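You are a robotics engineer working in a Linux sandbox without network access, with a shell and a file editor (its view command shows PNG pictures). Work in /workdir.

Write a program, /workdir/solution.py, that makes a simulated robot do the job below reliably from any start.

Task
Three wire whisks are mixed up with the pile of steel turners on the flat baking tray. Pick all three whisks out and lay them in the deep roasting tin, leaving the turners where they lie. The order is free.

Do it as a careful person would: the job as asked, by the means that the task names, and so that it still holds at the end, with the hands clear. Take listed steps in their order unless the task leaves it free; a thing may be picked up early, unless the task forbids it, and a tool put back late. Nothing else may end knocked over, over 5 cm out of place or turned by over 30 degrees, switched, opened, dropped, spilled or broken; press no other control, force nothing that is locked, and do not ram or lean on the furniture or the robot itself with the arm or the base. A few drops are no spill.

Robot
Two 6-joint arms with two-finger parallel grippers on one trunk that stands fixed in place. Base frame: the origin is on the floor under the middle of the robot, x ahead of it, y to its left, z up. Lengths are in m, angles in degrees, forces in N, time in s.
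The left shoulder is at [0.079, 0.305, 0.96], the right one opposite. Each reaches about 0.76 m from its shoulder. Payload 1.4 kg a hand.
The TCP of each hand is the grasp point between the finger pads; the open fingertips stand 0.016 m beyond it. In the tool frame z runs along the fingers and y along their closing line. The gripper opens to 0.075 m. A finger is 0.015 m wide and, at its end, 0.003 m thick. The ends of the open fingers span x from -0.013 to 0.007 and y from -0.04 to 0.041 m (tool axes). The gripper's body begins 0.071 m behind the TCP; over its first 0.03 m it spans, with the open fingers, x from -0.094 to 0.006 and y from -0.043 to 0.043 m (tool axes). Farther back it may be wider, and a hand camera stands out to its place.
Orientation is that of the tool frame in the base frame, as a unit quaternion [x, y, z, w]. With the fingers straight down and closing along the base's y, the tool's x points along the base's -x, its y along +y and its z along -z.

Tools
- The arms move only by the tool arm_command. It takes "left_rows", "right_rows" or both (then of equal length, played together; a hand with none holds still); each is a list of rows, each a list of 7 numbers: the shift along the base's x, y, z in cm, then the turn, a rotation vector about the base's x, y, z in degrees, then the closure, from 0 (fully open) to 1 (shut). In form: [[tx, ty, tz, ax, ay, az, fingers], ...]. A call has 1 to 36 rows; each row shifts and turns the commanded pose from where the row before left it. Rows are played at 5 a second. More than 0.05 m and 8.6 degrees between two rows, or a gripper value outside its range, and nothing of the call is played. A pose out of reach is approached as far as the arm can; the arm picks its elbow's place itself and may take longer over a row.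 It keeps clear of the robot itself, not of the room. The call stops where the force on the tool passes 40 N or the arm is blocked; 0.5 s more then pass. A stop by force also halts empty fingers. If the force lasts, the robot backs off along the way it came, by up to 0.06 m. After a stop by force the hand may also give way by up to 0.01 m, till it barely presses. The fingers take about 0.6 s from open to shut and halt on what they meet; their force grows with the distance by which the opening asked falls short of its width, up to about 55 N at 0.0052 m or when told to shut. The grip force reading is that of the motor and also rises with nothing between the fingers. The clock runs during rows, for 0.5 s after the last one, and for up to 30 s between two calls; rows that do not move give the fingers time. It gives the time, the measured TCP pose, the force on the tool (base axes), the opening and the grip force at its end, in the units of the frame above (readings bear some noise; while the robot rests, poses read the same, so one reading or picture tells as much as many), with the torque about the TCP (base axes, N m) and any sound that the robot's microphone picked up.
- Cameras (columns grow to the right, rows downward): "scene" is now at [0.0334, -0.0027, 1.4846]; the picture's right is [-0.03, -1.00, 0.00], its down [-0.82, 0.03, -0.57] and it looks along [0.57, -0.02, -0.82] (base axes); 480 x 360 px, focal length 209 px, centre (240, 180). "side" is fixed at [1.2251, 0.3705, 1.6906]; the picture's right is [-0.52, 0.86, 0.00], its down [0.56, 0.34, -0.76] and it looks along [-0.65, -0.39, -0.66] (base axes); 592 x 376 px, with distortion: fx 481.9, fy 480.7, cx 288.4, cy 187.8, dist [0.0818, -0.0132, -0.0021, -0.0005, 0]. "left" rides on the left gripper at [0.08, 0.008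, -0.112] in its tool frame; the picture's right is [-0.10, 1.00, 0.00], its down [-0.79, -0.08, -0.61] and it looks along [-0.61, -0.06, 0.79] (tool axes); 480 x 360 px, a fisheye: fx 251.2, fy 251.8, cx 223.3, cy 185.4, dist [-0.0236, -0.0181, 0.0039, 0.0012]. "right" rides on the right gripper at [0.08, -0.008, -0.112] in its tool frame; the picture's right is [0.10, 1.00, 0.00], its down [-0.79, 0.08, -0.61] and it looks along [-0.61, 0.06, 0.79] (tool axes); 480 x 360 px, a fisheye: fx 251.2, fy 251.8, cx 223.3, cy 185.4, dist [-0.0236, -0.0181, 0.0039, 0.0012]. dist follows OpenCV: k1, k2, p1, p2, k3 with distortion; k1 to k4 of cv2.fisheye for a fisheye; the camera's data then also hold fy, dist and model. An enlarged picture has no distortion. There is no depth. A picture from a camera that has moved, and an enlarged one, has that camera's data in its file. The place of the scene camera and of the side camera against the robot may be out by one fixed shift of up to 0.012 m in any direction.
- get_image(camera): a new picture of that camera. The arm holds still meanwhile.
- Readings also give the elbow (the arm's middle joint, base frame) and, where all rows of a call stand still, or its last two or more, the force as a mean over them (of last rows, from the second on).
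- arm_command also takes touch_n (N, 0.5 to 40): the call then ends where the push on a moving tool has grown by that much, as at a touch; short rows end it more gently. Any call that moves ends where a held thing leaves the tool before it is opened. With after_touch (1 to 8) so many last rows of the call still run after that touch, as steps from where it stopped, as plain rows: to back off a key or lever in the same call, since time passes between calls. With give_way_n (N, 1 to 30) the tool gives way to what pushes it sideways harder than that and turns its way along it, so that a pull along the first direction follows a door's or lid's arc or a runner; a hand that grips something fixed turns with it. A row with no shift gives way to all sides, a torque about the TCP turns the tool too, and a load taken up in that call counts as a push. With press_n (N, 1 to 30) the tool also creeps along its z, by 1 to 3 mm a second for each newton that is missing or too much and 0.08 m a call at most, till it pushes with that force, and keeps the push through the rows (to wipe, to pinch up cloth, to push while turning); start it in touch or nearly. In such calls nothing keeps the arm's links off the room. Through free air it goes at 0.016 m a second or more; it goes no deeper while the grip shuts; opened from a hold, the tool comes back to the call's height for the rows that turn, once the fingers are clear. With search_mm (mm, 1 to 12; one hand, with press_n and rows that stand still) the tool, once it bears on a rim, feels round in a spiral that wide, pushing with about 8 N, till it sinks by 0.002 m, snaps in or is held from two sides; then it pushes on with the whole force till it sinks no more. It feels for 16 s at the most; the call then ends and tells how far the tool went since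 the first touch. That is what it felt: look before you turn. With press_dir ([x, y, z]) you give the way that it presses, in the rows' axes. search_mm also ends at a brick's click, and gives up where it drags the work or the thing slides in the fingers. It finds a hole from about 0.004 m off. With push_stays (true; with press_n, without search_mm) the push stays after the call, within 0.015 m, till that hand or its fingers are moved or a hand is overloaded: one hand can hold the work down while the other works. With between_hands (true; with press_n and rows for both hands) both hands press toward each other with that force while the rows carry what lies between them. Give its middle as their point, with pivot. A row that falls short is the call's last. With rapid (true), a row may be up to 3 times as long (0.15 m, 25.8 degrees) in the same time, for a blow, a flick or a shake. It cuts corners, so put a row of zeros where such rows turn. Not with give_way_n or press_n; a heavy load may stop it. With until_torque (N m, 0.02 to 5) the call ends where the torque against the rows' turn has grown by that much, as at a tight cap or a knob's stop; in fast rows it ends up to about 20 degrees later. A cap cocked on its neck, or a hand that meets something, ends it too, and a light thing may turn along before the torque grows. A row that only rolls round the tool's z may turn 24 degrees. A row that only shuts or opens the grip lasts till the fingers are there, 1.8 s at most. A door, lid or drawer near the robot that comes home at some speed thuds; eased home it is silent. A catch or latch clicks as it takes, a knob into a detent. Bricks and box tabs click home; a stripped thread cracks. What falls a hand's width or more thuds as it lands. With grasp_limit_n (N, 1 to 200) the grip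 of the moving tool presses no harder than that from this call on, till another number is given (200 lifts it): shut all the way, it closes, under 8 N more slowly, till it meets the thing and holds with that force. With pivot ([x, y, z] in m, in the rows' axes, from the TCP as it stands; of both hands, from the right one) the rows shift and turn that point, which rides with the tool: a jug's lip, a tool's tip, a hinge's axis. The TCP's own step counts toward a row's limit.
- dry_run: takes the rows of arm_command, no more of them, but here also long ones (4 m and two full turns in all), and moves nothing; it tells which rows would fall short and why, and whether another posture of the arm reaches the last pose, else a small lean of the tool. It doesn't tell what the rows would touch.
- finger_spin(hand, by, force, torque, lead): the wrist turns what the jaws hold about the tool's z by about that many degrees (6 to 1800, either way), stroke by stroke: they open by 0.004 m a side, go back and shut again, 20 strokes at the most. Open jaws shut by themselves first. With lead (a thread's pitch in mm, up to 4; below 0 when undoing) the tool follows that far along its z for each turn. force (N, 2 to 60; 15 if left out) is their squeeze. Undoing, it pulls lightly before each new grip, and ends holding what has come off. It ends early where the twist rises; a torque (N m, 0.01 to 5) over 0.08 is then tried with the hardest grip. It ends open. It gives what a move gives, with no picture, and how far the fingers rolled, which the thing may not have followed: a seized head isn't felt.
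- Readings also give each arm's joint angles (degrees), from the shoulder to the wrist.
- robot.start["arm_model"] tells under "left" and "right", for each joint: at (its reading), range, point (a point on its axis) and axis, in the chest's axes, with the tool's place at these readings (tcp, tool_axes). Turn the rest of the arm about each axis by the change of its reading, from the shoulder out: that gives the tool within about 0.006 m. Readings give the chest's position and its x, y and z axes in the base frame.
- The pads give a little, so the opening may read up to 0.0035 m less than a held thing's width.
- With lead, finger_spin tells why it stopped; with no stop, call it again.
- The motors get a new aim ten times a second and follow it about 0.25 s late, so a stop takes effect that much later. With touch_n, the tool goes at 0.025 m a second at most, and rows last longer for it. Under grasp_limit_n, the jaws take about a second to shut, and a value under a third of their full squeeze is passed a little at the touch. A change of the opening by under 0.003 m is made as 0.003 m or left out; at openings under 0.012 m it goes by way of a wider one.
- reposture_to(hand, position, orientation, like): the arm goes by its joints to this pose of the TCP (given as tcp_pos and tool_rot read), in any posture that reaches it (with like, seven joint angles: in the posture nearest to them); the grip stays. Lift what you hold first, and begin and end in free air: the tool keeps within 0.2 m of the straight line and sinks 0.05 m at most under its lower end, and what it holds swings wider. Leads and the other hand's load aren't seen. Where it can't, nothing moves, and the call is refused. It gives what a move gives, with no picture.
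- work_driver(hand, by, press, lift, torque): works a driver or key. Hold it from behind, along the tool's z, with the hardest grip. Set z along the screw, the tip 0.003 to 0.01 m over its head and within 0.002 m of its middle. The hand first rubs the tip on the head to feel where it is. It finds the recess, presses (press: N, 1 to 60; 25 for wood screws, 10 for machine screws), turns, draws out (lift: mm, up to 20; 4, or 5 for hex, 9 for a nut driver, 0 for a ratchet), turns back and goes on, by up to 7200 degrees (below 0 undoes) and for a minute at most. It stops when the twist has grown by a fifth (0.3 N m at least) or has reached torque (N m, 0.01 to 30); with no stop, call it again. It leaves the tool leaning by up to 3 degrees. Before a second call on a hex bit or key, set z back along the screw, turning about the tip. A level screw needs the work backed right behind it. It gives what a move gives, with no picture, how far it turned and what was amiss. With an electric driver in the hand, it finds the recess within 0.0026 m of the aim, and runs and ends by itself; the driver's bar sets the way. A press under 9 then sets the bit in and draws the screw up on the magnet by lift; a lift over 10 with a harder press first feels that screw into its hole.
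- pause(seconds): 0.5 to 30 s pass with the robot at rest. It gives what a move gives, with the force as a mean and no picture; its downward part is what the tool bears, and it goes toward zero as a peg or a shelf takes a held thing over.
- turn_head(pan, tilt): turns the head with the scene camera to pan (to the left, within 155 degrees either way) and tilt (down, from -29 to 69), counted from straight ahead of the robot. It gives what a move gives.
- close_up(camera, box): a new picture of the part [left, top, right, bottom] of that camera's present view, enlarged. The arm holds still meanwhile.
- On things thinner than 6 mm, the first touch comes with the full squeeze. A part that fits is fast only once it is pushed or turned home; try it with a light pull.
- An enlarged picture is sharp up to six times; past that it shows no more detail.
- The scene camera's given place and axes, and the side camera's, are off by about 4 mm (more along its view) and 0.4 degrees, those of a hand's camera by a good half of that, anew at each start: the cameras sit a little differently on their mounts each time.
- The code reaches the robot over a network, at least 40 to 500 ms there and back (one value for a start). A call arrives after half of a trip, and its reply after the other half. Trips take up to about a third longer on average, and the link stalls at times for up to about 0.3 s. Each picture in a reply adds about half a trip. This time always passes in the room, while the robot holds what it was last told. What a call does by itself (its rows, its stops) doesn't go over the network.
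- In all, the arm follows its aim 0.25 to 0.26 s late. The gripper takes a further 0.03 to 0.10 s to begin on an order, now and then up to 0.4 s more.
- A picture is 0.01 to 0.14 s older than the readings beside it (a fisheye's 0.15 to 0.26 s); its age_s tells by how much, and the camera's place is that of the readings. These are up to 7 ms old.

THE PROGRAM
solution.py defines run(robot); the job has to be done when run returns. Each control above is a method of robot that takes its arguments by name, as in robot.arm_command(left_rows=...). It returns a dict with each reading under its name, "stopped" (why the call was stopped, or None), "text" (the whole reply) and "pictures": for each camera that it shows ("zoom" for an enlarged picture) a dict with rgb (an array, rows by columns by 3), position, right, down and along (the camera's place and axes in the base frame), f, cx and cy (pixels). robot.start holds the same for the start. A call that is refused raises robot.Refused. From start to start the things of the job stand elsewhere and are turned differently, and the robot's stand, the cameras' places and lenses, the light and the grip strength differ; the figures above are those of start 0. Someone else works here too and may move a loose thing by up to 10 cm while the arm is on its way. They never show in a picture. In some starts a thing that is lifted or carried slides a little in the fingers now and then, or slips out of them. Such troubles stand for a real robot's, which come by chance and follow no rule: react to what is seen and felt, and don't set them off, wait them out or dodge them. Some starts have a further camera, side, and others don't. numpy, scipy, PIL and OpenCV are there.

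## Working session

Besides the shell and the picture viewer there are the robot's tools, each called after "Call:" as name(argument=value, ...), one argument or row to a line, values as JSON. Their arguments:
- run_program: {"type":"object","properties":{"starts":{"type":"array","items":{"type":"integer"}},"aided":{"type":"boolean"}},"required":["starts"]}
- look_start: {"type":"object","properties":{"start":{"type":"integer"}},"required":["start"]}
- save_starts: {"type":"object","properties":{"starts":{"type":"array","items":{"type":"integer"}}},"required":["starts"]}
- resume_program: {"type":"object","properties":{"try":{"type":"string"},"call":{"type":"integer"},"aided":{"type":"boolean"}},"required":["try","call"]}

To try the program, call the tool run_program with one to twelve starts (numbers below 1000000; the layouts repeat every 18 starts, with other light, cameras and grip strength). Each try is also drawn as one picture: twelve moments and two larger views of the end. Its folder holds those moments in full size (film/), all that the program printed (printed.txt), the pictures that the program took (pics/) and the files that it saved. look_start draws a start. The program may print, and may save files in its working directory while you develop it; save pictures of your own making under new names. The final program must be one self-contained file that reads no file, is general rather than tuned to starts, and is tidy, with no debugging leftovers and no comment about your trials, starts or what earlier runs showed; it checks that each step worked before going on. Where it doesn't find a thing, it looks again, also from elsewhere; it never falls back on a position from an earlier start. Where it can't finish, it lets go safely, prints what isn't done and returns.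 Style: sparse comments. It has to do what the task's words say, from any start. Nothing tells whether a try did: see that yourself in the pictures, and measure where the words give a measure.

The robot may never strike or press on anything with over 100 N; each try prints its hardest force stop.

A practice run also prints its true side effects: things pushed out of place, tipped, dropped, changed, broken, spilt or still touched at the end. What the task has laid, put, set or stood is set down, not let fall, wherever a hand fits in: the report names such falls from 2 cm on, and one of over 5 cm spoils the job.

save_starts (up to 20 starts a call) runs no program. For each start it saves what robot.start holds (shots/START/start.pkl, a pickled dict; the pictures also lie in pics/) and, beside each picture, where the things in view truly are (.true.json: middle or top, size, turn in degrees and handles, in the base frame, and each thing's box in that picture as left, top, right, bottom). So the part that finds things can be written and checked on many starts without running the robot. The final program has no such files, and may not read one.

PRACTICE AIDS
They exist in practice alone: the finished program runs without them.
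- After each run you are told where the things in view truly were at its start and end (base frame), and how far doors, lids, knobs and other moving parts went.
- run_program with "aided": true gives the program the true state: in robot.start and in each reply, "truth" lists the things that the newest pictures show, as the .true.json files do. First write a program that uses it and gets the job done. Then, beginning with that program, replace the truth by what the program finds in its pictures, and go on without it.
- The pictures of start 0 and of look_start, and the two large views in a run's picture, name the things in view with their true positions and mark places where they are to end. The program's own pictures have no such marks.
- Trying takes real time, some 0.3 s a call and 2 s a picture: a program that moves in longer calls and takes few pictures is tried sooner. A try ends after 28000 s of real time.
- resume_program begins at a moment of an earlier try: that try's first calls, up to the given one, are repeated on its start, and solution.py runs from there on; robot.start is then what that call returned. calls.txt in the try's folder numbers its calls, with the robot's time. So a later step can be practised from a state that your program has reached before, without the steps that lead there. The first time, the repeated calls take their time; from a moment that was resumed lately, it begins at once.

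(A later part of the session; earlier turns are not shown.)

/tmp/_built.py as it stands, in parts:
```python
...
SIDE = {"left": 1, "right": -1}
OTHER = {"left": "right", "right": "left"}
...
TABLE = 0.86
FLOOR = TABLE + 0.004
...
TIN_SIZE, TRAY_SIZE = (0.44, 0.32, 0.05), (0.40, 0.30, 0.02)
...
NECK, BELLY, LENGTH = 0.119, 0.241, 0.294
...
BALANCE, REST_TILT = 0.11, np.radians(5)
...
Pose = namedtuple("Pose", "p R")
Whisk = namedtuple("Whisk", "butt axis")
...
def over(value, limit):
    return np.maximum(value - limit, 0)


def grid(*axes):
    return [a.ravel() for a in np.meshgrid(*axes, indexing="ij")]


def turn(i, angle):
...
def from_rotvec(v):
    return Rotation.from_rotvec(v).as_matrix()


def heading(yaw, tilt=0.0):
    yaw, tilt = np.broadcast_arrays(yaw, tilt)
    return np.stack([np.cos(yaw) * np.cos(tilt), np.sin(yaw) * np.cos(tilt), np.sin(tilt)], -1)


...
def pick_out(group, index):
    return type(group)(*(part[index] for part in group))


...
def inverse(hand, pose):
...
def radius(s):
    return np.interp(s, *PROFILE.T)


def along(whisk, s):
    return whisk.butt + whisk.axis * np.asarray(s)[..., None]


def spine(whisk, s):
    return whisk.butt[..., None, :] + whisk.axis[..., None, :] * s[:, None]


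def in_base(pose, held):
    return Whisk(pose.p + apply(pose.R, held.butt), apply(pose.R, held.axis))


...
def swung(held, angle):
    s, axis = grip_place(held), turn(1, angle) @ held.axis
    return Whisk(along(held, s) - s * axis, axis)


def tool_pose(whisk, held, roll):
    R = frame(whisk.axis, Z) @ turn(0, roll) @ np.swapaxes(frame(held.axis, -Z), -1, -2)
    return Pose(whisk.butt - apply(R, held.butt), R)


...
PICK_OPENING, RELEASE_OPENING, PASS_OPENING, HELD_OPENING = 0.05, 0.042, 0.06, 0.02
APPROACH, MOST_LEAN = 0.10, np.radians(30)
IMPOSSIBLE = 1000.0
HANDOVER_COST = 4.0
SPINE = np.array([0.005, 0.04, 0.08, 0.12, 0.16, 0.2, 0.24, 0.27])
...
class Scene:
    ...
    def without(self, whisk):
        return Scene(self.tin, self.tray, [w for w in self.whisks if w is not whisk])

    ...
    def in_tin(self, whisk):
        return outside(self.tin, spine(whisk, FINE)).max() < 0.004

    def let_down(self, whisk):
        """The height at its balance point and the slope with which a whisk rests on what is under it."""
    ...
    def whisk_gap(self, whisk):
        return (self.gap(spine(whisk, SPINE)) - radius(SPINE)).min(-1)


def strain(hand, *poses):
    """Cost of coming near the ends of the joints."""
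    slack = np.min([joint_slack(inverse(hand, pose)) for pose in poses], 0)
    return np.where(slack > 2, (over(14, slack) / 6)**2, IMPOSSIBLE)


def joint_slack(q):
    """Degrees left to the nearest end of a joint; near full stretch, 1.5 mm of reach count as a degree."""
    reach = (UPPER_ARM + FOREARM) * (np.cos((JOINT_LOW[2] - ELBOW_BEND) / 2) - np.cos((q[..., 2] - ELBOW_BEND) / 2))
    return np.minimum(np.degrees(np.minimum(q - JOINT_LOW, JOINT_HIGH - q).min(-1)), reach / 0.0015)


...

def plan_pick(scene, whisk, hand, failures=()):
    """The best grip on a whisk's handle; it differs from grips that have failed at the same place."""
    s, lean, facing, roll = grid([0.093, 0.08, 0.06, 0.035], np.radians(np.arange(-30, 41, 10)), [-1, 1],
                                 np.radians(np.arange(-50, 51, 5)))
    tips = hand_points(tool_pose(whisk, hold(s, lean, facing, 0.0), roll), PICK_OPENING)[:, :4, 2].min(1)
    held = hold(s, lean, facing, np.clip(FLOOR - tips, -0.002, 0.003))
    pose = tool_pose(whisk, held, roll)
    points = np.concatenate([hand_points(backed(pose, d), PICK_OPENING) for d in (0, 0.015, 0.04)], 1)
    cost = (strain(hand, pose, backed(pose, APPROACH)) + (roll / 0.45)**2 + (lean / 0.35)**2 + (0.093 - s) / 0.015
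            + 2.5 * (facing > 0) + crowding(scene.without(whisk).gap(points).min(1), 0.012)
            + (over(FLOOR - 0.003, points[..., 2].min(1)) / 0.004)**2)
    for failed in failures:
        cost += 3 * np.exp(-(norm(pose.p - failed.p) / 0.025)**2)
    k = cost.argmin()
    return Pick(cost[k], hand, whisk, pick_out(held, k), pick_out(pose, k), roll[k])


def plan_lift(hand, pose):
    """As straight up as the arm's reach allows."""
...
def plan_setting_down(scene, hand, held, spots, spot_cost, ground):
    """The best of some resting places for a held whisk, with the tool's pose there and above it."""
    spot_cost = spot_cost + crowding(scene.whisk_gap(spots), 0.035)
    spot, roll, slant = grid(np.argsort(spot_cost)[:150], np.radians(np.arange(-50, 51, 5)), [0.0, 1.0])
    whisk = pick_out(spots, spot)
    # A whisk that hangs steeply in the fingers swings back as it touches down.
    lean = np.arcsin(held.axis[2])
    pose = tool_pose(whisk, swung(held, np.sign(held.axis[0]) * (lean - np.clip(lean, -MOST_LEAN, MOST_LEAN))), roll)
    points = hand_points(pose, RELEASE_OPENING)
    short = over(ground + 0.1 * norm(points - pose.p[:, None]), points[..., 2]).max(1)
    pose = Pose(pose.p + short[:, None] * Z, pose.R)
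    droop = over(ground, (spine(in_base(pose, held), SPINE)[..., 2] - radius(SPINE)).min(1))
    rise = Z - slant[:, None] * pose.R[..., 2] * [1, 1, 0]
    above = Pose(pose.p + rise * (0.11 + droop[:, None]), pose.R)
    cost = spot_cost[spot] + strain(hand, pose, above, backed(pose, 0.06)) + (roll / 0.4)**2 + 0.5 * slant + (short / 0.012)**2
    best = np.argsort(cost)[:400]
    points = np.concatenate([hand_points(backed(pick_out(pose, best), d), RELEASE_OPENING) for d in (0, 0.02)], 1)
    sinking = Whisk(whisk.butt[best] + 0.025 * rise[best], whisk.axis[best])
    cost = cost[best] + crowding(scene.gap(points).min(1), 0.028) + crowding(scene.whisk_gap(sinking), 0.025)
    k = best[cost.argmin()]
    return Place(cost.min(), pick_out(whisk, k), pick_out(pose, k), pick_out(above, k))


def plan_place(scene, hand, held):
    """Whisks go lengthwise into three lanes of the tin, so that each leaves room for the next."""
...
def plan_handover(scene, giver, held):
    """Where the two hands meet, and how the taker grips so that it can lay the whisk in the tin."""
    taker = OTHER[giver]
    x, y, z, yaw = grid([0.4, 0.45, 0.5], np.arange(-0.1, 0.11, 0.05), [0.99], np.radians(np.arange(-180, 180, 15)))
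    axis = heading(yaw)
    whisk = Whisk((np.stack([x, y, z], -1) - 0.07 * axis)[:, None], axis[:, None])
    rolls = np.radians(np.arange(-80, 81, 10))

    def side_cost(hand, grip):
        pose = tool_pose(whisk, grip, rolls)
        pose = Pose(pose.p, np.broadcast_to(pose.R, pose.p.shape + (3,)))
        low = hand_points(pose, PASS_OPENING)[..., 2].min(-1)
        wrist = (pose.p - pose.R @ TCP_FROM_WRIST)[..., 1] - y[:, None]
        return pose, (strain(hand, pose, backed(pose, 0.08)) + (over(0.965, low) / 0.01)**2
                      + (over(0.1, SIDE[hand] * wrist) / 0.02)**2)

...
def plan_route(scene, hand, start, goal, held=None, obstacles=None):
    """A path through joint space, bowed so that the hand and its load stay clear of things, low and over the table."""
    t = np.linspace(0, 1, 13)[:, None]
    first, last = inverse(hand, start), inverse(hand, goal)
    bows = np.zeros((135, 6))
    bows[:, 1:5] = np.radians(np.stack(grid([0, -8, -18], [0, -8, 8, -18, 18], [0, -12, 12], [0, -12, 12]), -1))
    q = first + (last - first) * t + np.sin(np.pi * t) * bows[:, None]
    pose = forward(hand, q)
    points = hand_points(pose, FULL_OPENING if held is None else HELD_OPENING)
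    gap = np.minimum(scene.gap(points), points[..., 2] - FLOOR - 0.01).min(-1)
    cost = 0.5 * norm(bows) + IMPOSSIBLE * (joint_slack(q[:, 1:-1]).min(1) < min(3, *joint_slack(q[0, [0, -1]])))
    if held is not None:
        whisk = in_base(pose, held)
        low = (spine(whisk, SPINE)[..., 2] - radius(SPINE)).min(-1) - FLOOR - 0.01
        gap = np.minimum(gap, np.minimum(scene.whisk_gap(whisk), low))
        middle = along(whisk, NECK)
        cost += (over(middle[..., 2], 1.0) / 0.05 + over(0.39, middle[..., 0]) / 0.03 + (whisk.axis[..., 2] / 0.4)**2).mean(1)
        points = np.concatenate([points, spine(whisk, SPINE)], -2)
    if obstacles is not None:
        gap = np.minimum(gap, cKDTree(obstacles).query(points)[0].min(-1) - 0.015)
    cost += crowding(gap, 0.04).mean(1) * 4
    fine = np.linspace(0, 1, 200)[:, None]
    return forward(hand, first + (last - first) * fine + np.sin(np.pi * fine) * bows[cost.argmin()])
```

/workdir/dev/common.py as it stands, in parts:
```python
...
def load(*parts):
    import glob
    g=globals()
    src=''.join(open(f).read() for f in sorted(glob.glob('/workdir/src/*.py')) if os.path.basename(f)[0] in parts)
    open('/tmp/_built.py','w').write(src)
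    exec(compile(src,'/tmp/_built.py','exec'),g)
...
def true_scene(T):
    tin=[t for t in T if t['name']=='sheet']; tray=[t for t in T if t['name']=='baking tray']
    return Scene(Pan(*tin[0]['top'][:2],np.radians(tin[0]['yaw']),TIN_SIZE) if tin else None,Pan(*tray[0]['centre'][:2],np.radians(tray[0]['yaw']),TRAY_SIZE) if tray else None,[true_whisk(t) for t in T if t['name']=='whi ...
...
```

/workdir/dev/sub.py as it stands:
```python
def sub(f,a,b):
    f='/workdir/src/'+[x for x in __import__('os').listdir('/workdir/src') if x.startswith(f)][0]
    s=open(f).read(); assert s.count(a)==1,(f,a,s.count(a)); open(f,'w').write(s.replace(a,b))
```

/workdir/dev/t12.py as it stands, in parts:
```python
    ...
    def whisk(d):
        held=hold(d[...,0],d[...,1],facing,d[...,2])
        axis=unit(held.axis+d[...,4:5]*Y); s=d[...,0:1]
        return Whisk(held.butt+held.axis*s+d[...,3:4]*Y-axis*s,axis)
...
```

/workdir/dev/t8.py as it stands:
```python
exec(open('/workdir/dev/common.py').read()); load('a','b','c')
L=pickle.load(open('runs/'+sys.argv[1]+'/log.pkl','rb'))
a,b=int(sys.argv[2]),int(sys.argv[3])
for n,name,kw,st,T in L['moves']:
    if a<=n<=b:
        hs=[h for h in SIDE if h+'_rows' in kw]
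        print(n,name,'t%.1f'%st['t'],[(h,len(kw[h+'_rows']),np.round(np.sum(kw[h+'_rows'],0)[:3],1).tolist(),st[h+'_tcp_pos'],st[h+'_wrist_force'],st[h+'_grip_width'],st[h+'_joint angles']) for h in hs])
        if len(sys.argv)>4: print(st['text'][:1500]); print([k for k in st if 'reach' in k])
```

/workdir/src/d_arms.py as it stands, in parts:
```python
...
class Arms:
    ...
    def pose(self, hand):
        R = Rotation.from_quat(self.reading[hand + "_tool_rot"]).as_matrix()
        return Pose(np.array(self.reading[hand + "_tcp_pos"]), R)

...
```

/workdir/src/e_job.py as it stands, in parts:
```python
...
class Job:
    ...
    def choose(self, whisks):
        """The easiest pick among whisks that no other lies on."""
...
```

```bash
cd /workdir; ls runs | wc -l; grep -l "left the tool\|slipped" runs/*/events.txt; grep -h "left the tool\|slipped" runs/*/printed.txt | sort | uniq -c; ls runs/015_start41; cat dev/t17.py; cat dev/common.py
```

```text
80
runs/008_start0/events.txt
runs/010_start30/events.txt
runs/012_start21/events.txt
runs/012_start25/events.txt
runs/012_start41/events.txt
runs/013_start41/events.txt
runs/013_start52/events.txt
runs/015_start41/events.txt
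runs/015_start61/events.txt
      2 Setback: stopped in row 6 (left hand): the held thing left the tool; the commanded pose is now the measured one.
      3 Setback: stopped in row 7 (left hand): the held thing left the tool; the commanded pose is now the measured one.
      1 Setback: stopped in row 8 (left hand): the held thing left the tool; the commanded pose is now the measured one.
      1 Setback: the move stopped: stopped in row 7 (left hand): the held thing left the tool; the commanded pose is now the measured one.
      2 stopped in row 1 (left hand): the held thing left the tool; the commanded pose is now the measured one
      1 stopped in row 3 (left hand): the held thing left the tool; the commanded pose is now the measured one
calls.txt
events.txt
film
film.png
fits.pkl
log.pkl
pics
printed.txt
solution.py
exec(open('/workdir/dev/common.py').read()); load('a','b','c')
import glob
rows=[]
for d in sorted(glob.glob('runs/'+sys.argv[1]+'_*')):
    L=load_run(d)
    for g in head_looks(L,'find_swing'):
        F=g[-1]['fits']
        if not F: continue
        held=Whisk(*g[0]['guess']); st=g[0]['state']
        h=min(SIDE,key=lambda h:norm(along(in_base(state_pose(st,h),held),grip_place(held))-along(F[6][0],grip_place(held))))
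        pose=state_pose(st,h); b=in_base(pose,held)
        W=[t for e in g for t in e['truth'] if t['name']=='whisk' and t['centre'][2]>0.91]
        ang=lambda a:np.degrees(np.arctan2(np.cross(held.axis,a@pose.R)[1],dot(held.axis,a@pose.R)))
        tr=np.nan
        if W:
            t=min(W,key=lambda t:norm(np.array(t['centre'])-along(b,.146)))
            tr=ang(unit(np.array(t['centre'])-along(b,grip_place(held))))
        S=[(ang(r.axis),s) for _,r,s in F]; a,s=max(S,key=lambda x:x[1]); s0=max([x[1] for x in S if abs(x[0])<12]+[0])
        rows.append((s,a,s0,tr,d[5:],g[0]['n'],h,grip_place(held)))
for r in sorted(rows):
    if abs(r[1])>=12 or abs(r[3])>20: print('best %.2f swing %4.0f | near-zero %.2f | true~%4.0f %s c%d %s s%.3f'%r)
print(len(rows),np.percentile([r[0] for r in rows if abs(r[1])<12],[0,10,25,50,75,90]))
import json,os,pickle,time,sys
def load(*parts):
    import glob
    g=globals()
    src=''.join(open(f).read() for f in sorted(glob.glob('/workdir/src/*.py')) if os.path.basename(f)[0] in parts)
    open('/tmp/_built.py','w').write(src)
    exec(compile(src,'/tmp/_built.py','exec'),g)
def true_whisk(t):
    tilt=np.radians(t['tilt']); a=heading(np.radians(t['yaw']),tilt); c=np.array(t['centre'])
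    return Whisk(c-a*LENGTH/2,a)
def true_scene(T):
    tin=[t for t in T if t['name']=='sheet']; tray=[t for t in T if t['name']=='baking tray']
    return Scene(Pan(*tin[0]['top'][:2],np.radians(tin[0]['yaw']),TIN_SIZE) if tin else None,Pan(*tray[0]['centre'][:2],np.radians(tray[0]['yaw']),TRAY_SIZE) if tray else None,[true_whisk(t) for t in T if t['name']=='whisk'])
def load_mosaic(d):
    c,g,m=pickle.load(open(d+'/mosaic.pkl','rb')); cam=Camera.__new__(Camera); cam.__dict__=c
    L=pickle.load(open(d+'/log.pkl','rb'))
    return cam,g.astype(np.float32),m,true_scene(L['pics'][-1]['truth']+[t for t in L['start_truth'] if t['name']=='baking tray'])
def load_log(d):
    import glob
    L=pickle.load(open(d+'/log.pkl','rb'))
    F=[f for f in sorted(glob.glob(d+'/pics/*.png')) if not os.path.basename(f).startswith('000')]
    F.sort(key=lambda f:int(os.path.basename(f).split('_')[0]))
    assert len(F)==len(L['pics']),(len(F),len(L['pics']))
    for e,f in zip(L['pics'],F): e['file']=f
    return L
def picture(e): return dict(e['pic'],rgb=cv2.imread(e['file'])[:,:,::-1])
def show(g): return cv2.cvtColor(np.clip((g/20)**2-8,0,255).astype(np.uint8),cv2.COLOR_GRAY2BGR)
def tile(ims,nc,out='/workdir/dev/t.png',sc=1):
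    h=max(i.shape[0] for i in ims); w=max(i.shape[1] for i in ims)
    ims=[np.pad(i,((0,h-i.shape[0]),(0,w-i.shape[1]),(0,0))) for i in ims]
    while len(ims)%nc: ims.append(ims[0]*0)
    M=np.vstack([np.hstack(ims[i:i+nc]) for i in range(0,len(ims),nc)])
    cv2.imwrite(out,M if sc==1 else cv2.resize(M,None,fx=sc,fy=sc,interpolation=cv2.INTER_AREA))
def pline(im,cam,P,col,S=1):
    cv2.polylines(im,[np.round(((cam.project(P)+.5)*S-.5)*16).clip(-1e6,1e6).astype(np.int32)],False,col,1,cv2.LINE_AA,4)
def draw_whisk(im,cam,w,col,S=1):
    n=unit(np.cross(w.axis,w.butt-cam.position))
    for s in(np.linspace(0,NECK,20),np.linspace(NECK,LENGTH,30)):
        P=along(w,s); r=radius(s)[:,None]
        pline(im,cam,np.concatenate([P+r*n,(P-r*n)[::-1],(P+r*n)[:1]]),col,S)
def draw_pan(im,cam,pan,col,S=1):
    a,b,h=pan.size; P=np.array([[1,1],[1,-1],[-1,-1],[-1,1],[1,1]])*[a/2,b/2]
    P=np.concatenate([np.linspace(p,q,20) for p,q in zip(P,P[1:])])
    pline(im,cam,from_pan(pan,np.c_[P,np.full(len(P),TABLE+h)]),col,S)

def state_pose(st,h): return Pose(np.array(st[h+'_tcp_pos']),Rotation.from_quat(st[h+'_tool_rot']).as_matrix())
def hand_view(e):
    p=picture(e); cam=Camera(p); h=e['cam']; pose=state_pose(e['state'],h)
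    v,u=np.indices((360,480))
    ok=~own_hand(cam,pose,e["state"][h+"_grip_width"],p["rgb"].shape[:2])
    return View(cam,grey(p['rgb']),ok),pose
def cue_str(v,f): return ' '.join('%2d'%(x[0]*100) for x in whisk_cues(v,Whisk(f.butt[None],f.axis[None])).values())

def load_run(d):
    L=load_log(d); F=pickle.load(open(d+'/fits.pkl','rb'))
    for e in L['pics']: e['fits']=[]
    for k,g,r,s in F['fits']: L['pics'][k]['fits'].append((Whisk(*g),Whisk(*r),s))
    return L
def head_looks(L,tag=None):
    out=[]
    for e in L['pics']:
        if e['cam']=='scene':
            if not e['zoom']: out.append([e])
            else: out[-1].append(e)
    return [g for g in out if len(g)>1 and (tag is None or g[0]['tag']==tag)]
def stitch(group):
    whole=group[0]['pic']; camera=Camera(whole); B=np.array([e['box'] for e in group[1:]]); zoom=480/(B[0,2]-B[0,0])
    lo,hi=B[:,:2].min(0),B[:,2:].max(0)
    camera.focal,camera.centre=np.full(2,whole['f']*zoom),(camera.centre-lo)*zoom
    canvas=tuple(int(n) for n in (hi-lo)*zoom); total,weights=np.zeros((2,)+canvas[::-1],np.float32)
    for e in group[1:]:
        part=picture(e); scale=camera.focal[0]/part['f']; shift=camera.centre-scale*np.array([part['cx'],part['cy']])
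        matrix=np.array([[scale,0,shift[0]],[0,scale,shift[1]]]); values=grey(part['rgb'])
        weight=np.outer(*(np.clip(np.minimum(np.arange(n),np.arange(n)[::-1])-1,0,20) for n in values.shape))
        weight=cv2.warpAffine(weight.astype(np.float32),matrix,canvas)
        total+=weight*cv2.warpAffine(values,matrix,canvas,flags=cv2.INTER_CUBIC,borderMode=cv2.BORDER_REPLICATE); weights+=weight
    return camera,total/np.maximum(weights,1e-6),weights>0
def head_view(g):
    cam,val,ok=stitch(g); st=g[0]['state']
    for h in SIDE: ok&=~whole_arm(cam,h,state_pose(st,h),st[h+'_grip_width'],val.shape)
    return View(cam,val,ok)
def pan_off(a,b):
    sw=(a.yaw-b.yaw+np.pi/2)%np.pi-np.pi/2
    return np.hypot(a.x-b.x,a.y-b.y)+.2*abs(sw)
```

```bash
cd /workdir; python3 dev/t8.py 015_start41 74 101; cat runs/015_start41/calls.txt | sed -n 70,104p | cut -c1-200
```

```text
74 arm_command t151.9 [('left', 3, [0.0, 0.0, 0.0], [0.5022, 0.3378, 0.8855], [2.0, -0.1, 1.4], 0.019, [-1.6, 30.9, 0.0, 86.9, 53.5, 83.6, -97.6])]
75 arm_command t154.3 [('left', 8, [0.0, 0.2, 10.6], [0.5003, 0.3388, 0.9809], [-3.1, 0.0, -3.1], 0.0171, [-1.7, 30.0, 0.0, 66.2, 75.8, 83.8, -97.0])]
78 arm_command t164.3 [('left', 22, [-4.4, -32.4, 1.0], [0.4593, 0.0365, 0.9946], [1.8, 1.7, 2.2], 0.0167, [32.0, 40.2, 0.0, 46.8, 72.4, 91.2, 20.6])]
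89 arm_command t173.3 [('left', 3, [-0.0, -2.6, 0.3], [0.4581, 0.006, 0.9935], [4.3, -0.4, 1.5], 0.0167, [31.8, 40.2, 0.0, 48.8, 67.1, 82.1, 23.1])]
100 arm_command t182.8 [('left', 7, [2.2, -3.3, -8.3], [0.475, -0.0302, 0.9399], [3.7, -2.4, -0.1], 0.0, [33.9, 45.7, 0.0, 52.6, 55.4, 81.4, 24.3])]
101 arm_command t184.4 [('left', 3, [0.0, 0.0, 0.0], [0.4747, -0.0292, 0.9417], [1.8, -1.3, 0.2], 0.0422, [33.8, 45.7, 0.0, 52.0, 56.1, 81.2, 24.2])]
70 147.4 s arm_command
71 147.7 s get_image
72 148.1 s close_up
73 150.2 s arm_command
74 151.9 s arm_command
75 154.3 s arm_command
76 154.6 s get_image
77 155.0 s close_up
78 164.3 s arm_command
79 164.6 s get_image
80 165.0 s close_up
81 165.4 s close_up
82 168.3 s get_image
83 168.7 s close_up
84 169.1 s close_up
85 169.5 s close_up
86 169.9 s close_up
87 170.3 s close_up
88 170.7 s close_up
89 173.3 s arm_command
90 173.6 s get_image
91 174.0 s close_up
92 174.4 s close_up
93 178.1 s get_image
94 178.5 s close_up
95 178.9 s close_up
96 179.3 s close_up
97 179.7 s close_up
98 180.1 s close_up
99 180.5 s close_up
100 182.8 s arm_command
101 184.4 s arm_command
102 186.4 s arm_command
103 194.2 s arm_command
104 195.2 s reposture_to
```

```bash
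cd /workdir; cat > dev/t19.py <<'E'
exec(open('/workdir/dev/common.py').read()); load('a','b','c')
import glob
for d in sorted(glob.glob('runs/0*_*')):
    try: L=pickle.load(open(d+'/log.pkl','rb')); M=L['moves']
    except Exception: continue
    out=[]
    for h in SIDE:
        last=None; seq=[]
        for n,name,kw,st,*T in M:
            R=kw.get(h+'_rows')
            if R is None: continue
            if R[-1][6]==1:
                seq.append((n,st[h+'_grip_width'],st[h+'_tcp_pos'][2],len(R)))
            elif seq:
                w=[s[1] for s in seq]
                if len(seq)>1 and max(w)-min(w)>0.0006: out.append(h[0]+' '+' '.join('c%d:%.1f(z%.2f)'%(s[0],s[1]*1000,s[2]) for s in seq))
                seq=[]
    if out:
        print(d[5:]); [print('   ',o) for o in out]
E
python3 dev/t19.py
```

```text
005_start1
    l c32:18.3(z0.89) c33:16.6(z0.98) c35:16.6(z0.99)
008_start0
    l c48:18.0(z0.89) c49:18.0(z0.98) c50:18.0(z0.99) c55:15.8(z1.00) c56:15.8(z0.92) c57:15.5(z0.89) c58:15.5(z0.89)
    l c107:19.5(z0.89) c108:0.0(z0.99)
    l c127:18.3(z0.89) c128:16.7(z0.99) c129:16.7(z0.98) c134:16.7(z0.99) c135:16.7(z0.92) c136:16.7(z0.90) c137:16.7(z0.90) c138:16.7(z0.90)
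    l c189:18.0(z0.89) c190:17.7(z0.95) c191:17.4(z0.96) c196:17.4(z0.96) c197:15.8(z0.90) c198:15.8(z0.89) c199:15.8(z0.89) c200:15.8(z0.89)
008_start13
    l c51:18.9(z0.89) c52:17.0(z0.99) c53:17.0(z0.99) c60:17.0(z0.99) c61:17.0(z0.93) c62:17.0(z0.90) c63:17.0(z0.90) c64:17.0(z0.90)
    r c121:21.3(z0.99) c125:21.1(z0.98) c133:21.1(z0.91) c134:21.0(z0.89) c135:19.5(z0.89) c136:19.5(z0.89)
    r c197:21.9(z0.98) c201:19.4(z0.98) c209:19.4(z0.92) c210:19.4(z0.88) c211:19.4(z0.88) c212:19.4(z0.88)
008_start7
    r c27:22.1(z0.99) c31:19.6(z0.99) c37:19.6(z0.92) c38:19.3(z0.89) c39:19.3(z0.89) c40:19.3(z0.89)
    r c68:21.3(z0.99) c72:19.6(z0.99) c78:19.6(z0.91) c79:19.6(z0.89) c80:19.6(z0.89) c81:19.6(z0.89)
010_start18
    r c59:21.4(z0.98) c63:20.1(z0.99) c69:20.1(z0.91) c70:20.1(z0.89)
010_start20
    r c58:21.4(z0.99) c62:19.5(z1.00) c70:19.5(z0.91) c71:19.5(z0.89)
    r c98:22.7(z0.98) c102:19.8(z1.00) c110:19.8(z0.94) c111:19.8(z0.90) c112:19.8(z0.90)
010_start21
    l c34:19.1(z0.89) c35:17.3(z0.99) c36:17.3(z0.99) c42:17.3(z0.92) c43:17.3(z0.91) c44:17.3(z0.91)
    r c103:18.4(z0.98) c107:16.6(z0.99) c113:16.6(z0.90) c114:16.6(z0.89)
010_start22
    r c29:21.5(z0.98) c33:20.0(z0.99) c39:20.0(z0.90) c40:20.0(z0.89)
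    r c70:22.2(z0.98) c74:20.0(z0.99) c80:20.0(z0.91) c81:19.6(z0.89)
010_start23
    r c26:20.3(z0.99) c30:18.9(z0.99) c38:19.2(z0.91) c39:19.2(z0.89)
010_start26
    r c26:21.9(z0.99) c30:20.0(z0.99) c38:20.0(z0.91) c39:20.0(z0.88)
    r c66:22.5(z0.98) c70:22.3(z0.99) c78:20.5(z0.92) c79:20.0(z0.90) c80:20.0(z0.90)
010_start27
    l c61:18.6(z0.89) c62:18.6(z0.99) c63:16.3(z0.98)
010_start29
    r c96:21.4(z0.99) c100:19.2(z1.00) c108:19.2(z0.93) c109:19.2(z0.91) c110:19.2(z0.91)
010_start30
    l c20:19.7(z0.89) c21:0.0(z0.98)
    l c75:18.7(z0.89) c76:18.7(z0.99) c77:16.7(z0.99)
012_start21
    l c20:17.3(z0.90) c21:0.0(z0.97)
    l c42:18.7(z0.89) c43:17.3(z0.99) c44:17.3(z0.99) c50:17.3(z0.92) c51:17.3(z0.91) c52:17.3(z0.91)
    r c116:22.3(z1.01) c120:19.8(z0.99) c126:19.8(z0.92) c127:19.8(z0.90) c128:19.8(z0.90)
012_start25
    l c64:19.6(z0.89) c65:0.0(z0.98)
012_start31
    l c104:18.5(z0.89) c105:17.1(z0.99) c106:17.1(z0.99)
    r c68:21.3(z0.99) c72:19.3(z0.99) c80:19.3(z0.91) c81:19.3(z0.89)
012_start32
    r c68:20.6(z0.99) c72:19.6(z0.99) c80:19.6(z0.91) c81:19.6(z0.90)
012_start33
    r c32:20.7(z0.98) c36:19.6(z0.99) c44:19.6(z0.92) c45:19.6(z0.89)
    r c78:21.9(z0.99) c82:21.9(z1.00) c90:21.9(z0.99) c91:21.9(z0.99) c99:21.9(z0.99) c100:21.9(z1.00) c108:21.6(z0.99) c109:19.3(z0.99) c117:19.3(z0.99) c118:19.3(z1.00) c119:19.3(z0.91) c120:19.6(z0.90)
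012_start34
    r c67:20.6(z0.99) c71:19.5(z0.98) c79:19.5(z0.91) c80:19.5(z0.89)
    r c113:21.8(z0.99) c117:20.0(z0.99) c125:20.0(z0.91) c126:20.0(z0.89)
012_start35
    r c99:21.2(z0.99) c103:20.2(z0.99) c111:20.2(z0.91) c112:20.2(z0.89)
012_start40
    r c31:21.2(z0.97) c35:19.6(z0.99) c41:19.6(z0.90) c42:19.6(z0.88)
012_start41
    l c64:19.0(z0.89) c65:17.1(z0.98) c66:17.1(z0.98) c72:17.1(z1.00) c73:17.1(z0.93) c74:17.1(z0.91) c75:17.1(z0.91)
    l c140:17.5(z0.89) c141:0.0(z0.97)
    r c30:20.5(z0.99) c34:20.5(z0.99) c42:19.4(z0.90) c43:19.4(z0.89)
    r c106:21.3(z1.00) c110:19.4(z0.99) c118:19.4(z0.91) c119:19.4(z0.88)
012_start45
    r c78:21.1(z0.99) c82:19.9(z1.00) c88:19.9(z0.92) c89:19.9(z0.89)
013_start41
    l c17:19.8(z0.89) c19:17.9(z0.92) c21:17.9(z0.91)
    l c65:21.7(z0.89) c67:23.2(z0.93) c69:0.0(z0.93)
    l c103:19.4(z0.90) c105:17.1(z0.93) c107:17.1(z0.91)
013_start49
    l c94:21.8(z0.89) c96:21.8(z0.92) c98:19.1(z0.90)
013_start52
    l c43:23.2(z0.89) c45:24.4(z0.92) c47:0.0(z0.92)
    l c79:18.6(z0.89) c81:16.8(z0.92) c83:16.8(z0.91)
013_start53
    l c17:18.2(z0.89) c19:16.6(z0.93) c21:16.6(z0.90)
    l c41:18.6(z0.89) c43:17.0(z0.92) c45:17.0(z0.90)
    l c65:18.2(z0.90) c67:0.0(z0.93)
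014_start19
    l c63:18.9(z0.89) c64:17.2(z0.99) c67:17.2(z0.98)
    r c78:21.8(z0.98) c83:19.4(z0.99) c94:19.4(z0.91) c95:19.4(z0.89) c96:19.4(z0.89)
014_start33
    r c37:20.5(z0.98) c42:19.6(z0.99) c52:19.6(z0.92) c53:19.6(z0.89)
014_start37
    r c73:22.1(z0.99) c78:22.1(z0.99) c89:22.1(z0.91) c90:19.5(z0.89)
014_start39
    l c103:18.9(z0.89) c104:18.9(z0.97) c107:17.0(z0.98)
014_start41
    r c87:21.3(z0.99) c92:20.5(z0.99) c103:19.8(z0.99) c113:19.0(z0.99) c124:19.0(z0.99) c134:19.0(z0.99) c145:19.0(z0.99) c148:19.0(z1.00) c149:19.0(z0.92) c150:19.0(z0.90) c151:19.0(z0.90)
014_start45
    r c90:21.5(z0.99) c95:19.8(z1.00) c103:19.8(z0.92) c104:19.8(z0.89)
014_start56
    r c73:21.7(z0.99) c78:19.9(z1.00) c88:19.9(z0.92) c89:19.9(z0.89)
014_start58
    r c34:21.6(z0.98) c39:19.7(z0.99) c48:19.7(z0.90) c49:19.7(z0.89)
    r c86:22.1(z0.98) c91:19.9(z0.99) c100:19.9(z0.91) c101:19.9(z0.88)
014_start59
    r c36:20.8(z0.99) c41:19.2(z0.99) c52:19.2(z0.91) c53:19.2(z0.88)
    r c91:21.2(z0.99) c96:19.2(z0.99) c107:19.2(z0.99) c117:19.2(z0.99) c128:19.2(z0.99) c131:19.2(z1.00) c141:19.2(z1.01) c152:19.2(z1.01) c153:19.2(z0.92) c154:19.2(z0.90) c155:19.2(z0.90)
    r c199:21.6(z0.99) c204:19.2(z0.98) c215:19.2(z0.92) c216:19.2(z0.90) c217:19.2(z0.91)
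014_start61
    l c142:19.5(z0.89) c143:19.3(z0.98) c146:17.2(z0.98) c149:17.2(z0.98) c158:17.2(z1.00) c159:17.2(z0.93) c160:17.2(z0.90)
    r c359:20.4(z0.99) c364:19.7(z1.00) c373:19.7(z0.91) c374:19.7(z0.90)
015_start19
    r c135:20.7(z0.97) c140:18.7(z0.99) c151:18.7(z0.91) c152:18.7(z0.89)
015_start37
    r c112:21.4(z0.98) c117:19.5(z0.99) c128:19.5(z0.91) c129:19.5(z0.89)
015_start41
    l c74:19.0(z0.89) c75:17.1(z0.98) c78:16.7(z0.99) c89:16.7(z0.99) c100:0.0(z0.94)
    r c35:21.3(z1.00) c40:19.8(z0.98) c51:19.8(z0.91) c52:19.8(z0.89)
015_start55
    r c118:21.7(z0.98) c123:19.7(z0.99) c134:19.7(z0.91) c135:19.7(z0.89)
015_start59
    r c37:20.4(z0.99) c42:19.2(z0.99) c53:19.2(z0.91) c54:19.2(z0.88)
    r c93:21.2(z1.00) c98:19.2(z0.98) c109:19.2(z0.91) c110:19.2(z0.89)
015_start61
    l c22:17.4(z0.89) c23:0.0(z0.98)
    r c64:21.4(z0.99) c69:19.5(z1.00) c78:19.3(z0.91) c79:19.3(z0.90)
015_start62
    l c75:19.2(z0.89) c76:19.2(z0.98) c79:17.2(z0.98)
    r c35:22.1(z0.99) c40:19.8(z0.99) c51:19.8(z0.91) c52:19.8(z0.89)
015_start63
    r c92:21.3(z0.99) c97:19.8(z1.00) c105:19.8(z0.92) c106:19.8(z0.89)
015_start64
    l c58:19.6(z0.89) c59:19.6(z0.98) c62:17.7(z1.00) c63:17.7(z1.00) c73:17.5(z0.92) c74:17.5(z0.90) c75:17.5(z0.90)
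015_start66
    r c35:20.9(z0.98) c40:19.4(z0.98) c44:19.4(z1.13) c48:19.4(z0.99) c57:19.4(z0.91) c58:19.4(z0.89)
015_start67
    r c73:21.1(z0.99) c78:19.5(z0.98) c89:19.5(z0.91) c90:19.5(z0.88)
```

```bash
cd /workdir; cp -r src src_015; cat > /tmp/e.py <<'E'
exec(open('/workdir/dev/sub.py').read())
sub('c','''APPROACH, MOST_LEAN = 0.10, np.radians(30)
''','''APPROACH, MOST_LEAN, SAG = 0.10, np.radians(30), np.radians(50)
''')
sub('c','''def plan_pick(''','''def lowest(whisk):
    return (spine(whisk, SPINE)[..., 2] - radius(SPINE)).min(-1)


def sag_cost(pose, held):
    """Cost of being so low that the whisk would meet a pan if it slid in the fingers and hung down."""
    angle = min(SAG, np.radians(80) - np.arcsin(held.axis[2]))
    return (over(TABLE + TIN_SIZE[2], lowest(in_base(pose, swung(held, -np.sign(held.axis[0]) * angle)))) / 0.012)**2


def aloft(hand, pose, held):
    """A pose for carrying: higher than the given one, or with the whisk's head tipped up."""
    rise, slant, tip, lean = grid(np.arange(0, 0.13, 0.015), [0, 1], np.radians([0, 10, 20, 30]), np.radians([0, 10, 20, 30]))
    outward = from_rotvec(np.outer(-lean, turn(2, inverse(hand, pose)[0]) @ Y))
    poses = Pose(pose.p + rise[:, None] * (Z - slant[:, None] * pose.R[:, 2] * [1, 1, 0]),
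                 outward @ pose.R @ turn(1, np.sign(held.axis[0]) * tip))
    cost = strain(hand, poses) + sag_cost(poses, held) + (rise / 0.06)**2 + (tip / 0.3)**2 + (lean / 0.25)**2 + 0.1 * slant
    return pick_out(poses, cost.argmin())


def plan_pick(''')
sub('c','''over(ground, (spine(in_base(pose, held), SPINE)[..., 2] - radius(SPINE)).min(1))''','''over(ground, lowest(in_base(pose, held)))''')
sub('c','''        low = (spine(whisk, SPINE)[..., 2] - radius(SPINE)).min(-1) - FLOOR - 0.01
        gap = np.minimum(gap, np.minimum(scene.whisk_gap(whisk), low))
        middle = along(whisk, NECK)
        cost += (over(middle[..., 2], 1.0) / 0.05 + over(0.39, middle[..., 0]) / 0.03 + (whisk.axis[..., 2] / 0.4)**2).mean(1)
''','''        gap = np.minimum(gap, scene.whisk_gap(whisk))
        middle = along(whisk, NECK)
        cost += (sag_cost(pose, held) + over(middle[..., 2], 1.05) / 0.05 + over(0.39, middle[..., 0]) / 0.03
                 + (whisk.axis[..., 2] / 0.6)**2).mean(1)
''')
sub('c','[0.99], np.radians(np.arange(-180','[1.05], np.radians(np.arange(-180')
sub('c','over(0.965, low)','over(1.0, low)')
E
python3 /tmp/e.py
cat > dev/t20.py <<'E'
exec(open('/workdir/dev/common.py').read()); load('a','b','c','d','e')
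def desc(hand,pose,held):
    w=in_base(pose,held); return 'z%.2f t%.0f sag%.1f sl%.0f'%(pose.p[2],np.degrees(np.arcsin(w.axis[2])),sag_cost(pose,held),joint_slack(inverse(hand,pose)))
def rt(sc,hand,a,b,held):
    P=plan_route(sc,hand,a,b,held); w=in_base(P,held)
    return '[z%.2f-%.2f sag%.1f x%.2f]'%(P.p[:,2].min(),P.p[:,2].max(),sag_cost(P,held).max(),along(w,NECK)[:,0].min())
for st in range(int(sys.argv[1]),18,2):
    if st==6: continue
    sc=true_scene(json.load(open(f'shots/{st}/pics/000_scene.true.json'))['things'])
    if not sc.tin or not sc.tray: print(st,'incomplete'); continue
    W=sc.whisks; sc.whisks=[]
    for w in W:
        h,sl=sc.let_down(w); a=heading(np.arctan2(w.axis[1],w.axis[0]),np.arctan(sl)); m=along(w,BALANCE); m[2]=h
        sc.whisks.append(Whisk(m-BALANCE*a,a))
    j=Job.__new__(Job); j.scene=sc; j.failures=[]; out=[]
    for k in range(len(W)):
        p=j.choose([w for w in j.scene.whisks if not j.scene.in_tin(w)]); j.scene=j.scene.without(p.whisk)
        pl=plan_place(j.scene,p.hand,p.held); ho=plan_handover(j.scene,p.hand,p.held)
        hand,held=p.hand,p.held
        a=aloft(hand,plan_lift(hand,p.pose),held)
        s='%s%.1f dir%.0f ho%.1f  lift %s'%(hand[0],p.cost,pl.cost,ho.cost,desc(hand,a,held))
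        if pl.cost>=HANDOVER_COST+2 and ho.cost+HANDOVER_COST<pl.cost:
            s+=' '+rt(j.scene,hand,a,ho.giver_pose,held)+' H '+desc(hand,ho.giver_pose,held)
            a=tool_pose(in_base(ho.giver_pose,held),ho.taken,ho.roll); hand,held=OTHER[hand],ho.taken
            s+=' T '+desc(hand,a,held); a=aloft(hand,a,held)
            pl=plan_place(j.scene,hand,held)
        b=aloft(hand,pl.above,held); s+=' '+rt(j.scene,hand,a,b,held)+' above '+desc(hand,b,held)
        j.scene.whisks.append(pl.whisk); print(st,s,flush=True)
E
(python3 dev/t20.py 0 > /tmp/o0 &  python3 dev/t20.py 1 > /tmp/o1; wait); cat /tmp/o0 /tmp/o1
```

```text
0 l0.0 dir7 ho0.3  lift z1.03 t15 sag0.0 sl15 [z1.00-1.05 sag0.1 x0.39] H z1.05 t0 sag0.0 sl25 T z1.05 t0 sag0.0 sl58 [z1.04-1.05 sag0.0 x0.50] above z1.04 t25 sag0.0 sl51
0 l0.2 dir1000 ho0.3  lift z1.03 t14 sag0.0 sl18 [z1.00-1.05 sag0.0 x0.46] H z1.05 t0 sag0.0 sl25 T z1.05 t0 sag0.0 sl58 [z1.04-1.05 sag0.0 x0.50] above z1.04 t24 sag0.0 sl47
0 l0.5 dir1000 ho0.7  lift z1.03 t14 sag0.0 sl21 [z1.00-1.05 sag0.0 x0.50] H z1.05 t0 sag0.0 sl25 T z1.05 t0 sag0.0 sl58 [z1.01-1.05 sag0.0 x0.50] above z1.04 t23 sag0.0 sl44
2 l0.0 dir5 ho0.9  lift z1.03 t15 sag0.0 sl15 [z1.03-1.05 sag0.0 x0.36] above z1.03 t5 sag0.0 sl13
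2 l0.2 dir13 ho1.9  lift z1.03 t14 sag0.0 sl20 [z1.00-1.05 sag0.0 x0.45] H z1.05 t0 sag0.0 sl25 T z1.05 t0 sag0.0 sl58 [z1.03-1.05 sag0.2 x0.50] above z1.05 t15 sag0.2 sl22
2 l0.3 dir1000 ho3.8  lift z1.02 t14 sag0.0 sl26 [z0.99-1.05 sag0.0 x0.50] H z1.05 t0 sag0.0 sl25 T z1.05 t0 sag0.0 sl58 [z1.02-1.05 sag0.2 x0.50] above z1.03 t14 sag0.1 sl32
4 l0.0 dir1000 ho0.3  lift z1.02 t17 sag0.2 sl22 [z1.01-1.05 sag0.2 x0.39] H z1.05 t0 sag0.0 sl25 T z1.05 t0 sag0.0 sl58 [z1.04-1.05 sag0.1 x0.50] above z1.04 t24 sag0.0 sl48
4 l0.2 dir1000 ho0.8  lift z1.02 t15 sag0.2 sl24 [z0.99-1.05 sag0.2 x0.48] H z1.05 t0 sag0.0 sl25 T z1.05 t0 sag0.0 sl58 [z1.04-1.07 sag0.0 x0.49] above z1.04 t23 sag0.0 sl44
4 l0.6 dir1000 ho1.9  lift z1.03 t14 sag0.0 sl23 [z0.99-1.05 sag0.0 x0.50] H z1.05 t0 sag0.0 sl27 T z1.05 t0 sag0.0 sl51 [z1.03-1.05 sag0.1 x0.50] above z1.03 t23 sag0.0 sl55
8 l0.0 dir1000 ho0.4  lift z1.03 t15 sag0.0 sl16 [z1.00-1.05 sag0.0 x0.39] H z1.05 t0 sag0.0 sl25 T z1.05 t0 sag0.0 sl58 [z1.05-1.06 sag0.2 x0.46] above z1.05 t17 sag0.0 sl13
8 l0.2 dir1000 ho0.9  lift z1.03 t14 sag0.0 sl18 [z1.00-1.05 sag0.0 x0.46] H z1.05 t0 sag0.0 sl25 T z1.05 t0 sag0.0 sl58 [z1.05-1.07 sag0.6 x0.50] above z1.06 t15 sag0.0 sl18
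8 l0.5 dir1000 ho2.1  lift z1.02 t14 sag0.3 sl26 [z0.98-1.05 sag0.3 x0.50] H z1.05 t0 sag0.0 sl25 T z1.05 t0 sag0.0 sl58 [z1.05-1.07 sag0.3 x0.50] above z1.05 t15 sag0.1 sl25
10 l0.9 dir1 ho0.3  lift z1.02 t11 sag0.3 sl13 [z1.01-1.02 sag0.3 x0.46] above z1.01 t18 sag0.0 sl31
10 l1.0 dir2 ho0.9  lift z1.05 t1 sag0.5 sl10 [z1.01-1.05 sag0.5 x0.49] above z1.05 t1 sag0.0 sl10
10 l1.3 dir6 ho2.8  lift z1.06 t2 sag0.0 sl12 [z1.01-1.06 sag0.2 x0.39] above z1.02 t5 sag0.2 sl14
12 l0.0 dir1000 ho0.3  lift z1.02 t20 sag0.0 sl26 [z1.00-1.05 sag0.0 x0.39] H z1.05 t0 sag0.0 sl25 T z1.05 t0 sag0.0 sl58 [z1.04-1.05 sag0.2 x0.50] above z1.04 t24 sag0.0 sl50
12 l0.3 dir1000 ho0.3  lift z1.02 t18 sag0.0 sl34 [z0.99-1.05 sag0.0 x0.46] H z1.05 t0 sag0.0 sl25 T z1.05 t0 sag0.0 sl58 [z1.02-1.05 sag0.4 x0.50] above z1.02 t25 sag0.3 sl56
12 l0.9 dir1000 ho0.2  lift z1.03 t8 sag0.0 sl20 [z0.98-1.05 sag0.0 x0.50] H z1.05 t0 sag0.0 sl27 T z1.05 t0 sag0.0 sl51 [z1.04-1.06 sag0.0 x0.50] above z1.04 t23 sag0.0 sl45
14 l0.0 dir3 ho0.3  lift z1.03 t14 sag0.0 sl14 [z1.02-1.03 sag0.2 x0.39] above z1.02 t14 sag0.2 sl24
14 l0.2 dir5 ho0.9  lift z1.03 t13 sag0.0 sl16 [z1.03-1.05 sag0.0 x0.49] above z1.04 t5 sag0.0 sl13
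14 l0.6 dir1000 ho2.1  lift z1.02 t13 sag0.0 sl25 [z0.99-1.05 sag0.0 x0.50] H z1.05 t0 sag0.0 sl24 T z1.05 t0 sag0.0 sl58 [z1.03-1.05 sag0.2 x0.50] above z1.05 t15 sag0.2 sl23
16 l0.0 dir9 ho0.3  lift z1.02 t19 sag0.0 sl26 [z1.00-1.05 sag0.0 x0.39] H z1.05 t0 sag0.0 sl25 T z1.05 t0 sag0.0 sl58 [z1.03-1.05 sag0.1 x0.50] above z1.04 t25 sag0.0 sl52
16 l0.2 dir9 ho0.3  lift z1.02 t18 sag0.0 sl25 [z0.99-1.05 sag0.0 x0.47] H z1.05 t0 sag0.0 sl25 T z1.05 t0 sag0.0 sl58 [z1.02-1.05 sag0.3 x0.50] above z1.02 t25 sag0.3 sl56
16 l0.6 dir7 ho0.3  lift z1.03 t14 sag0.0 sl15 [z0.99-1.05 sag0.0 x0.49] H z1.05 t0 sag0.0 sl24 T z1.05 t0 sag0.0 sl58 [z1.04-1.05 sag0.8 x0.49] above z1.04 t24 sag0.0 sl49
1 r4.9 dir0 ho1002.7  lift z1.04 t5 sag0.3 sl16 [z1.04-1.08 sag0.3 x0.37] above z1.07 t-4 sag0.1 sl13
1 l0.3 dir1000 ho0.3  lift z1.02 t17 sag0.0 sl30 [z0.99-1.05 sag0.0 x0.49] H z1.05 t0 sag0.0 sl25 T z1.05 t0 sag0.0 sl58 [z1.04-1.06 sag0.2 x0.50] above z1.04 t21 sag0.2 sl35
1 l1.3 dir1000 ho0.5  lift z1.02 t14 sag0.0 sl20 [z0.98-1.05 sag0.0 x0.50] H z1.05 t0 sag0.0 sl27 T z1.05 t0 sag0.0 sl51 [z1.04-1.06 sag0.6 x0.50] above z1.04 t19 sag0.2 sl29
3 l1.3 dir5 ho0.2  lift z1.02 t14 sag0.0 sl21 [z1.02-1.03 sag0.0 x0.42] above z1.03 t5 sag0.0 sl18
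3 l0.2 dir1000 ho0.3  lift z1.02 t19 sag0.0 sl31 [z0.99-1.05 sag0.0 x0.43] H z1.05 t0 sag0.0 sl25 T z1.05 t0 sag0.0 sl58 [z1.04-1.05 sag0.0 x0.50] above z1.04 t25 sag0.0 sl52
3 l0.3 dir1000 ho0.3  lift z1.02 t17 sag0.0 sl30 [z0.99-1.05 sag0.0 x0.49] H z1.05 t0 sag0.0 sl25 T z1.05 t0 sag0.0 sl58 [z1.01-1.05 sag0.0 x0.50] above z1.04 t24 sag0.0 sl49
5 l0.0 dir14 ho0.3  lift z1.03 t14 sag0.0 sl14 [z1.00-1.05 sag0.1 x0.39] H z1.05 t0 sag0.0 sl25 T z1.05 t0 sag0.0 sl58 [z1.04-1.06 sag0.5 x0.46] above z1.04 t23 sag0.0 sl46
5 l0.2 dir14 ho0.3  lift z1.03 t13 sag0.0 sl16 [z1.00-1.05 sag0.0 x0.47] H z1.05 t0 sag0.0 sl25 T z1.05 t0 sag0.0 sl58 [z1.04-1.07 sag0.0 x0.50] above z1.04 t22 sag0.0 sl40
5 l0.6 dir8 ho0.5  lift z1.03 t13 sag0.0 sl19 [z1.00-1.05 sag0.0 x0.50] H z1.05 t0 sag0.0 sl25 T z1.05 t0 sag0.0 sl58 [z1.04-1.07 sag0.1 x0.50] above z1.04 t20 sag0.0 sl36
7 l0.9 dir1000 ho2.7  lift z1.04 t2 sag0.1 sl13 [z1.01-1.05 sag0.1 x0.48] H z1.05 t-0 sag0.0 sl27 T z1.05 t0 sag0.1 sl46 [z1.02-1.07 sag0.3 x0.50] above z1.03 t24 sag0.0 sl54
7 l1.7 dir1000 ho5.2  lift z1.06 t1 sag0.0 sl11 [z1.00-1.06 sag0.0 x0.42] H z1.05 t-0 sag0.0 sl20 T z1.05 t-0 sag0.1 sl48 [z1.02-1.07 sag0.0 x0.45] above z1.02 t23 sag0.0 sl60
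7 l2.2 dir1000 ho8.7  lift z1.06 t1 sag0.0 sl7 [z0.99-1.06 sag0.1 x0.39] H z1.05 t-0 sag0.0 sl20 T z1.05 t-0 sag0.1 sl48 [z1.02-1.07 sag0.0 x0.45] above z1.02 t14 sag0.0 sl43
9 l0.1 dir1000 ho0.6  lift z1.03 t15 sag0.0 sl14 [z1.00-1.05 sag0.0 x0.43] H z1.05 t0 sag0.0 sl25 T z1.05 t0 sag0.0 sl58 [z1.04-1.07 sag0.2 x0.50] above z1.04 t20 sag0.0 sl34
9 l0.3 dir1000 ho1.9  lift z1.02 t13 sag0.2 sl24 [z0.99-1.05 sag0.2 x0.49] H z1.05 t0 sag0.0 sl25 T z1.05 t0 sag0.0 sl58 [z1.05-1.07 sag0.3 x0.50] above z1.05 t19 sag0.0 sl38
9 l0.9 dir1000 ho4.5  lift z1.04 t5 sag0.0 sl18 [z0.99-1.05 sag0.0 x0.50] H z1.05 t0 sag0.0 sl24 T z1.05 t0 sag0.0 sl58 [z1.02-1.05 sag0.1 x0.49] above z1.02 t18 sag0.0 sl58
11 r4.8 dir0 ho5.4  lift z1.04 t5 sag0.3 sl16 [z1.04-1.09 sag0.6 x0.33] above z1.04 t12 sag0.0 sl19
11 l0.3 dir1000 ho2.5  lift z1.02 t17 sag0.0 sl33 [z0.99-1.05 sag0.0 x0.47] H z1.05 t0 sag0.0 sl25 T z1.05 t0 sag0.0 sl58 [z1.05-1.06 sag0.5 x0.50] above z1.05 t11 sag0.4 sl11
11 l0.9 dir1000 ho3.5  lift z1.03 t7 sag0.0 sl20 [z0.98-1.05 sag0.0 x0.50] H z1.05 t0 sag0.0 sl27 T z1.05 t0 sag0.0 sl51 [z1.05-1.07 sag0.7 x0.50] above z1.05 t12 sag0.0 sl17
13 l0.9 dir5 ho0.2  lift z1.03 t8 sag0.0 sl22 [z1.02-1.03 sag0.0 x0.45] above z1.03 t5 sag0.0 sl20
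13 l0.0 dir1000 ho0.3  lift z1.02 t20 sag0.0 sl26 [z1.00-1.05 sag0.0 x0.39] H z1.05 t0 sag0.0 sl25 T z1.05 t0 sag0.0 sl58 [z1.02-1.05 sag0.3 x0.50] above z1.02 t25 sag0.3 sl55
13 l0.3 dir1000 ho0.3  lift z1.03 t14 sag0.0 sl12 [z1.00-1.05 sag0.0 x0.46] H z1.05 t0 sag0.0 sl25 T z1.05 t0 sag0.0 sl58 [z1.04-1.05 sag0.0 x0.50] above z1.04 t25 sag0.0 sl52
15 l0.1 dir1000 ho0.9  lift z1.02 t18 sag0.0 sl23 [z1.00-1.05 sag0.0 x0.44] H z1.05 t0 sag0.0 sl25 T z1.05 t0 sag0.0 sl58 [z1.05-1.06 sag0.3 x0.46] above z1.06 t14 sag0.0 sl12
15 l0.3 dir1000 ho1.4  lift z1.02 t16 sag0.0 sl29 [z0.99-1.05 sag0.1 x0.48] H z1.05 t0 sag0.0 sl25 T z1.05 t0 sag0.0 sl58 [z1.05-1.06 sag0.4 x0.50] above z1.05 t14 sag0.4 sl20
15 l1.0 dir1000 ho3.1  lift z1.03 t14 sag0.0 sl16 [z1.00-1.05 sag0.0 x0.50] H z1.05 t0 sag0.0 sl24 T z1.05 t0 sag0.0 sl58 [z1.05-1.06 sag0.8 x0.50] above z1.05 t13 sag0.0 sl23
17 l0.6 dir3 ho0.2  lift z1.01 t15 sag0.3 sl32 [z1.01-1.03 sag0.3 x0.42] above z1.02 t14 sag0.1 sl28
17 r5.9 dir1 ho5.8  lift z1.04 t-4 sag0.0 sl16 [z1.04-1.07 sag1.0 x0.36] above z1.07 t-5 sag0.6 sl13
17 l0.2 dir8 ho0.3  lift z1.02 t17 sag0.0 sl25 [z0.99-1.05 sag0.0 x0.47] H z1.05 t0 sag0.0 sl25 T z1.05 t0 sag0.0 sl58 [z1.04-1.05 sag0.0 x0.48] above z1.04 t25 sag0.0 sl51
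```

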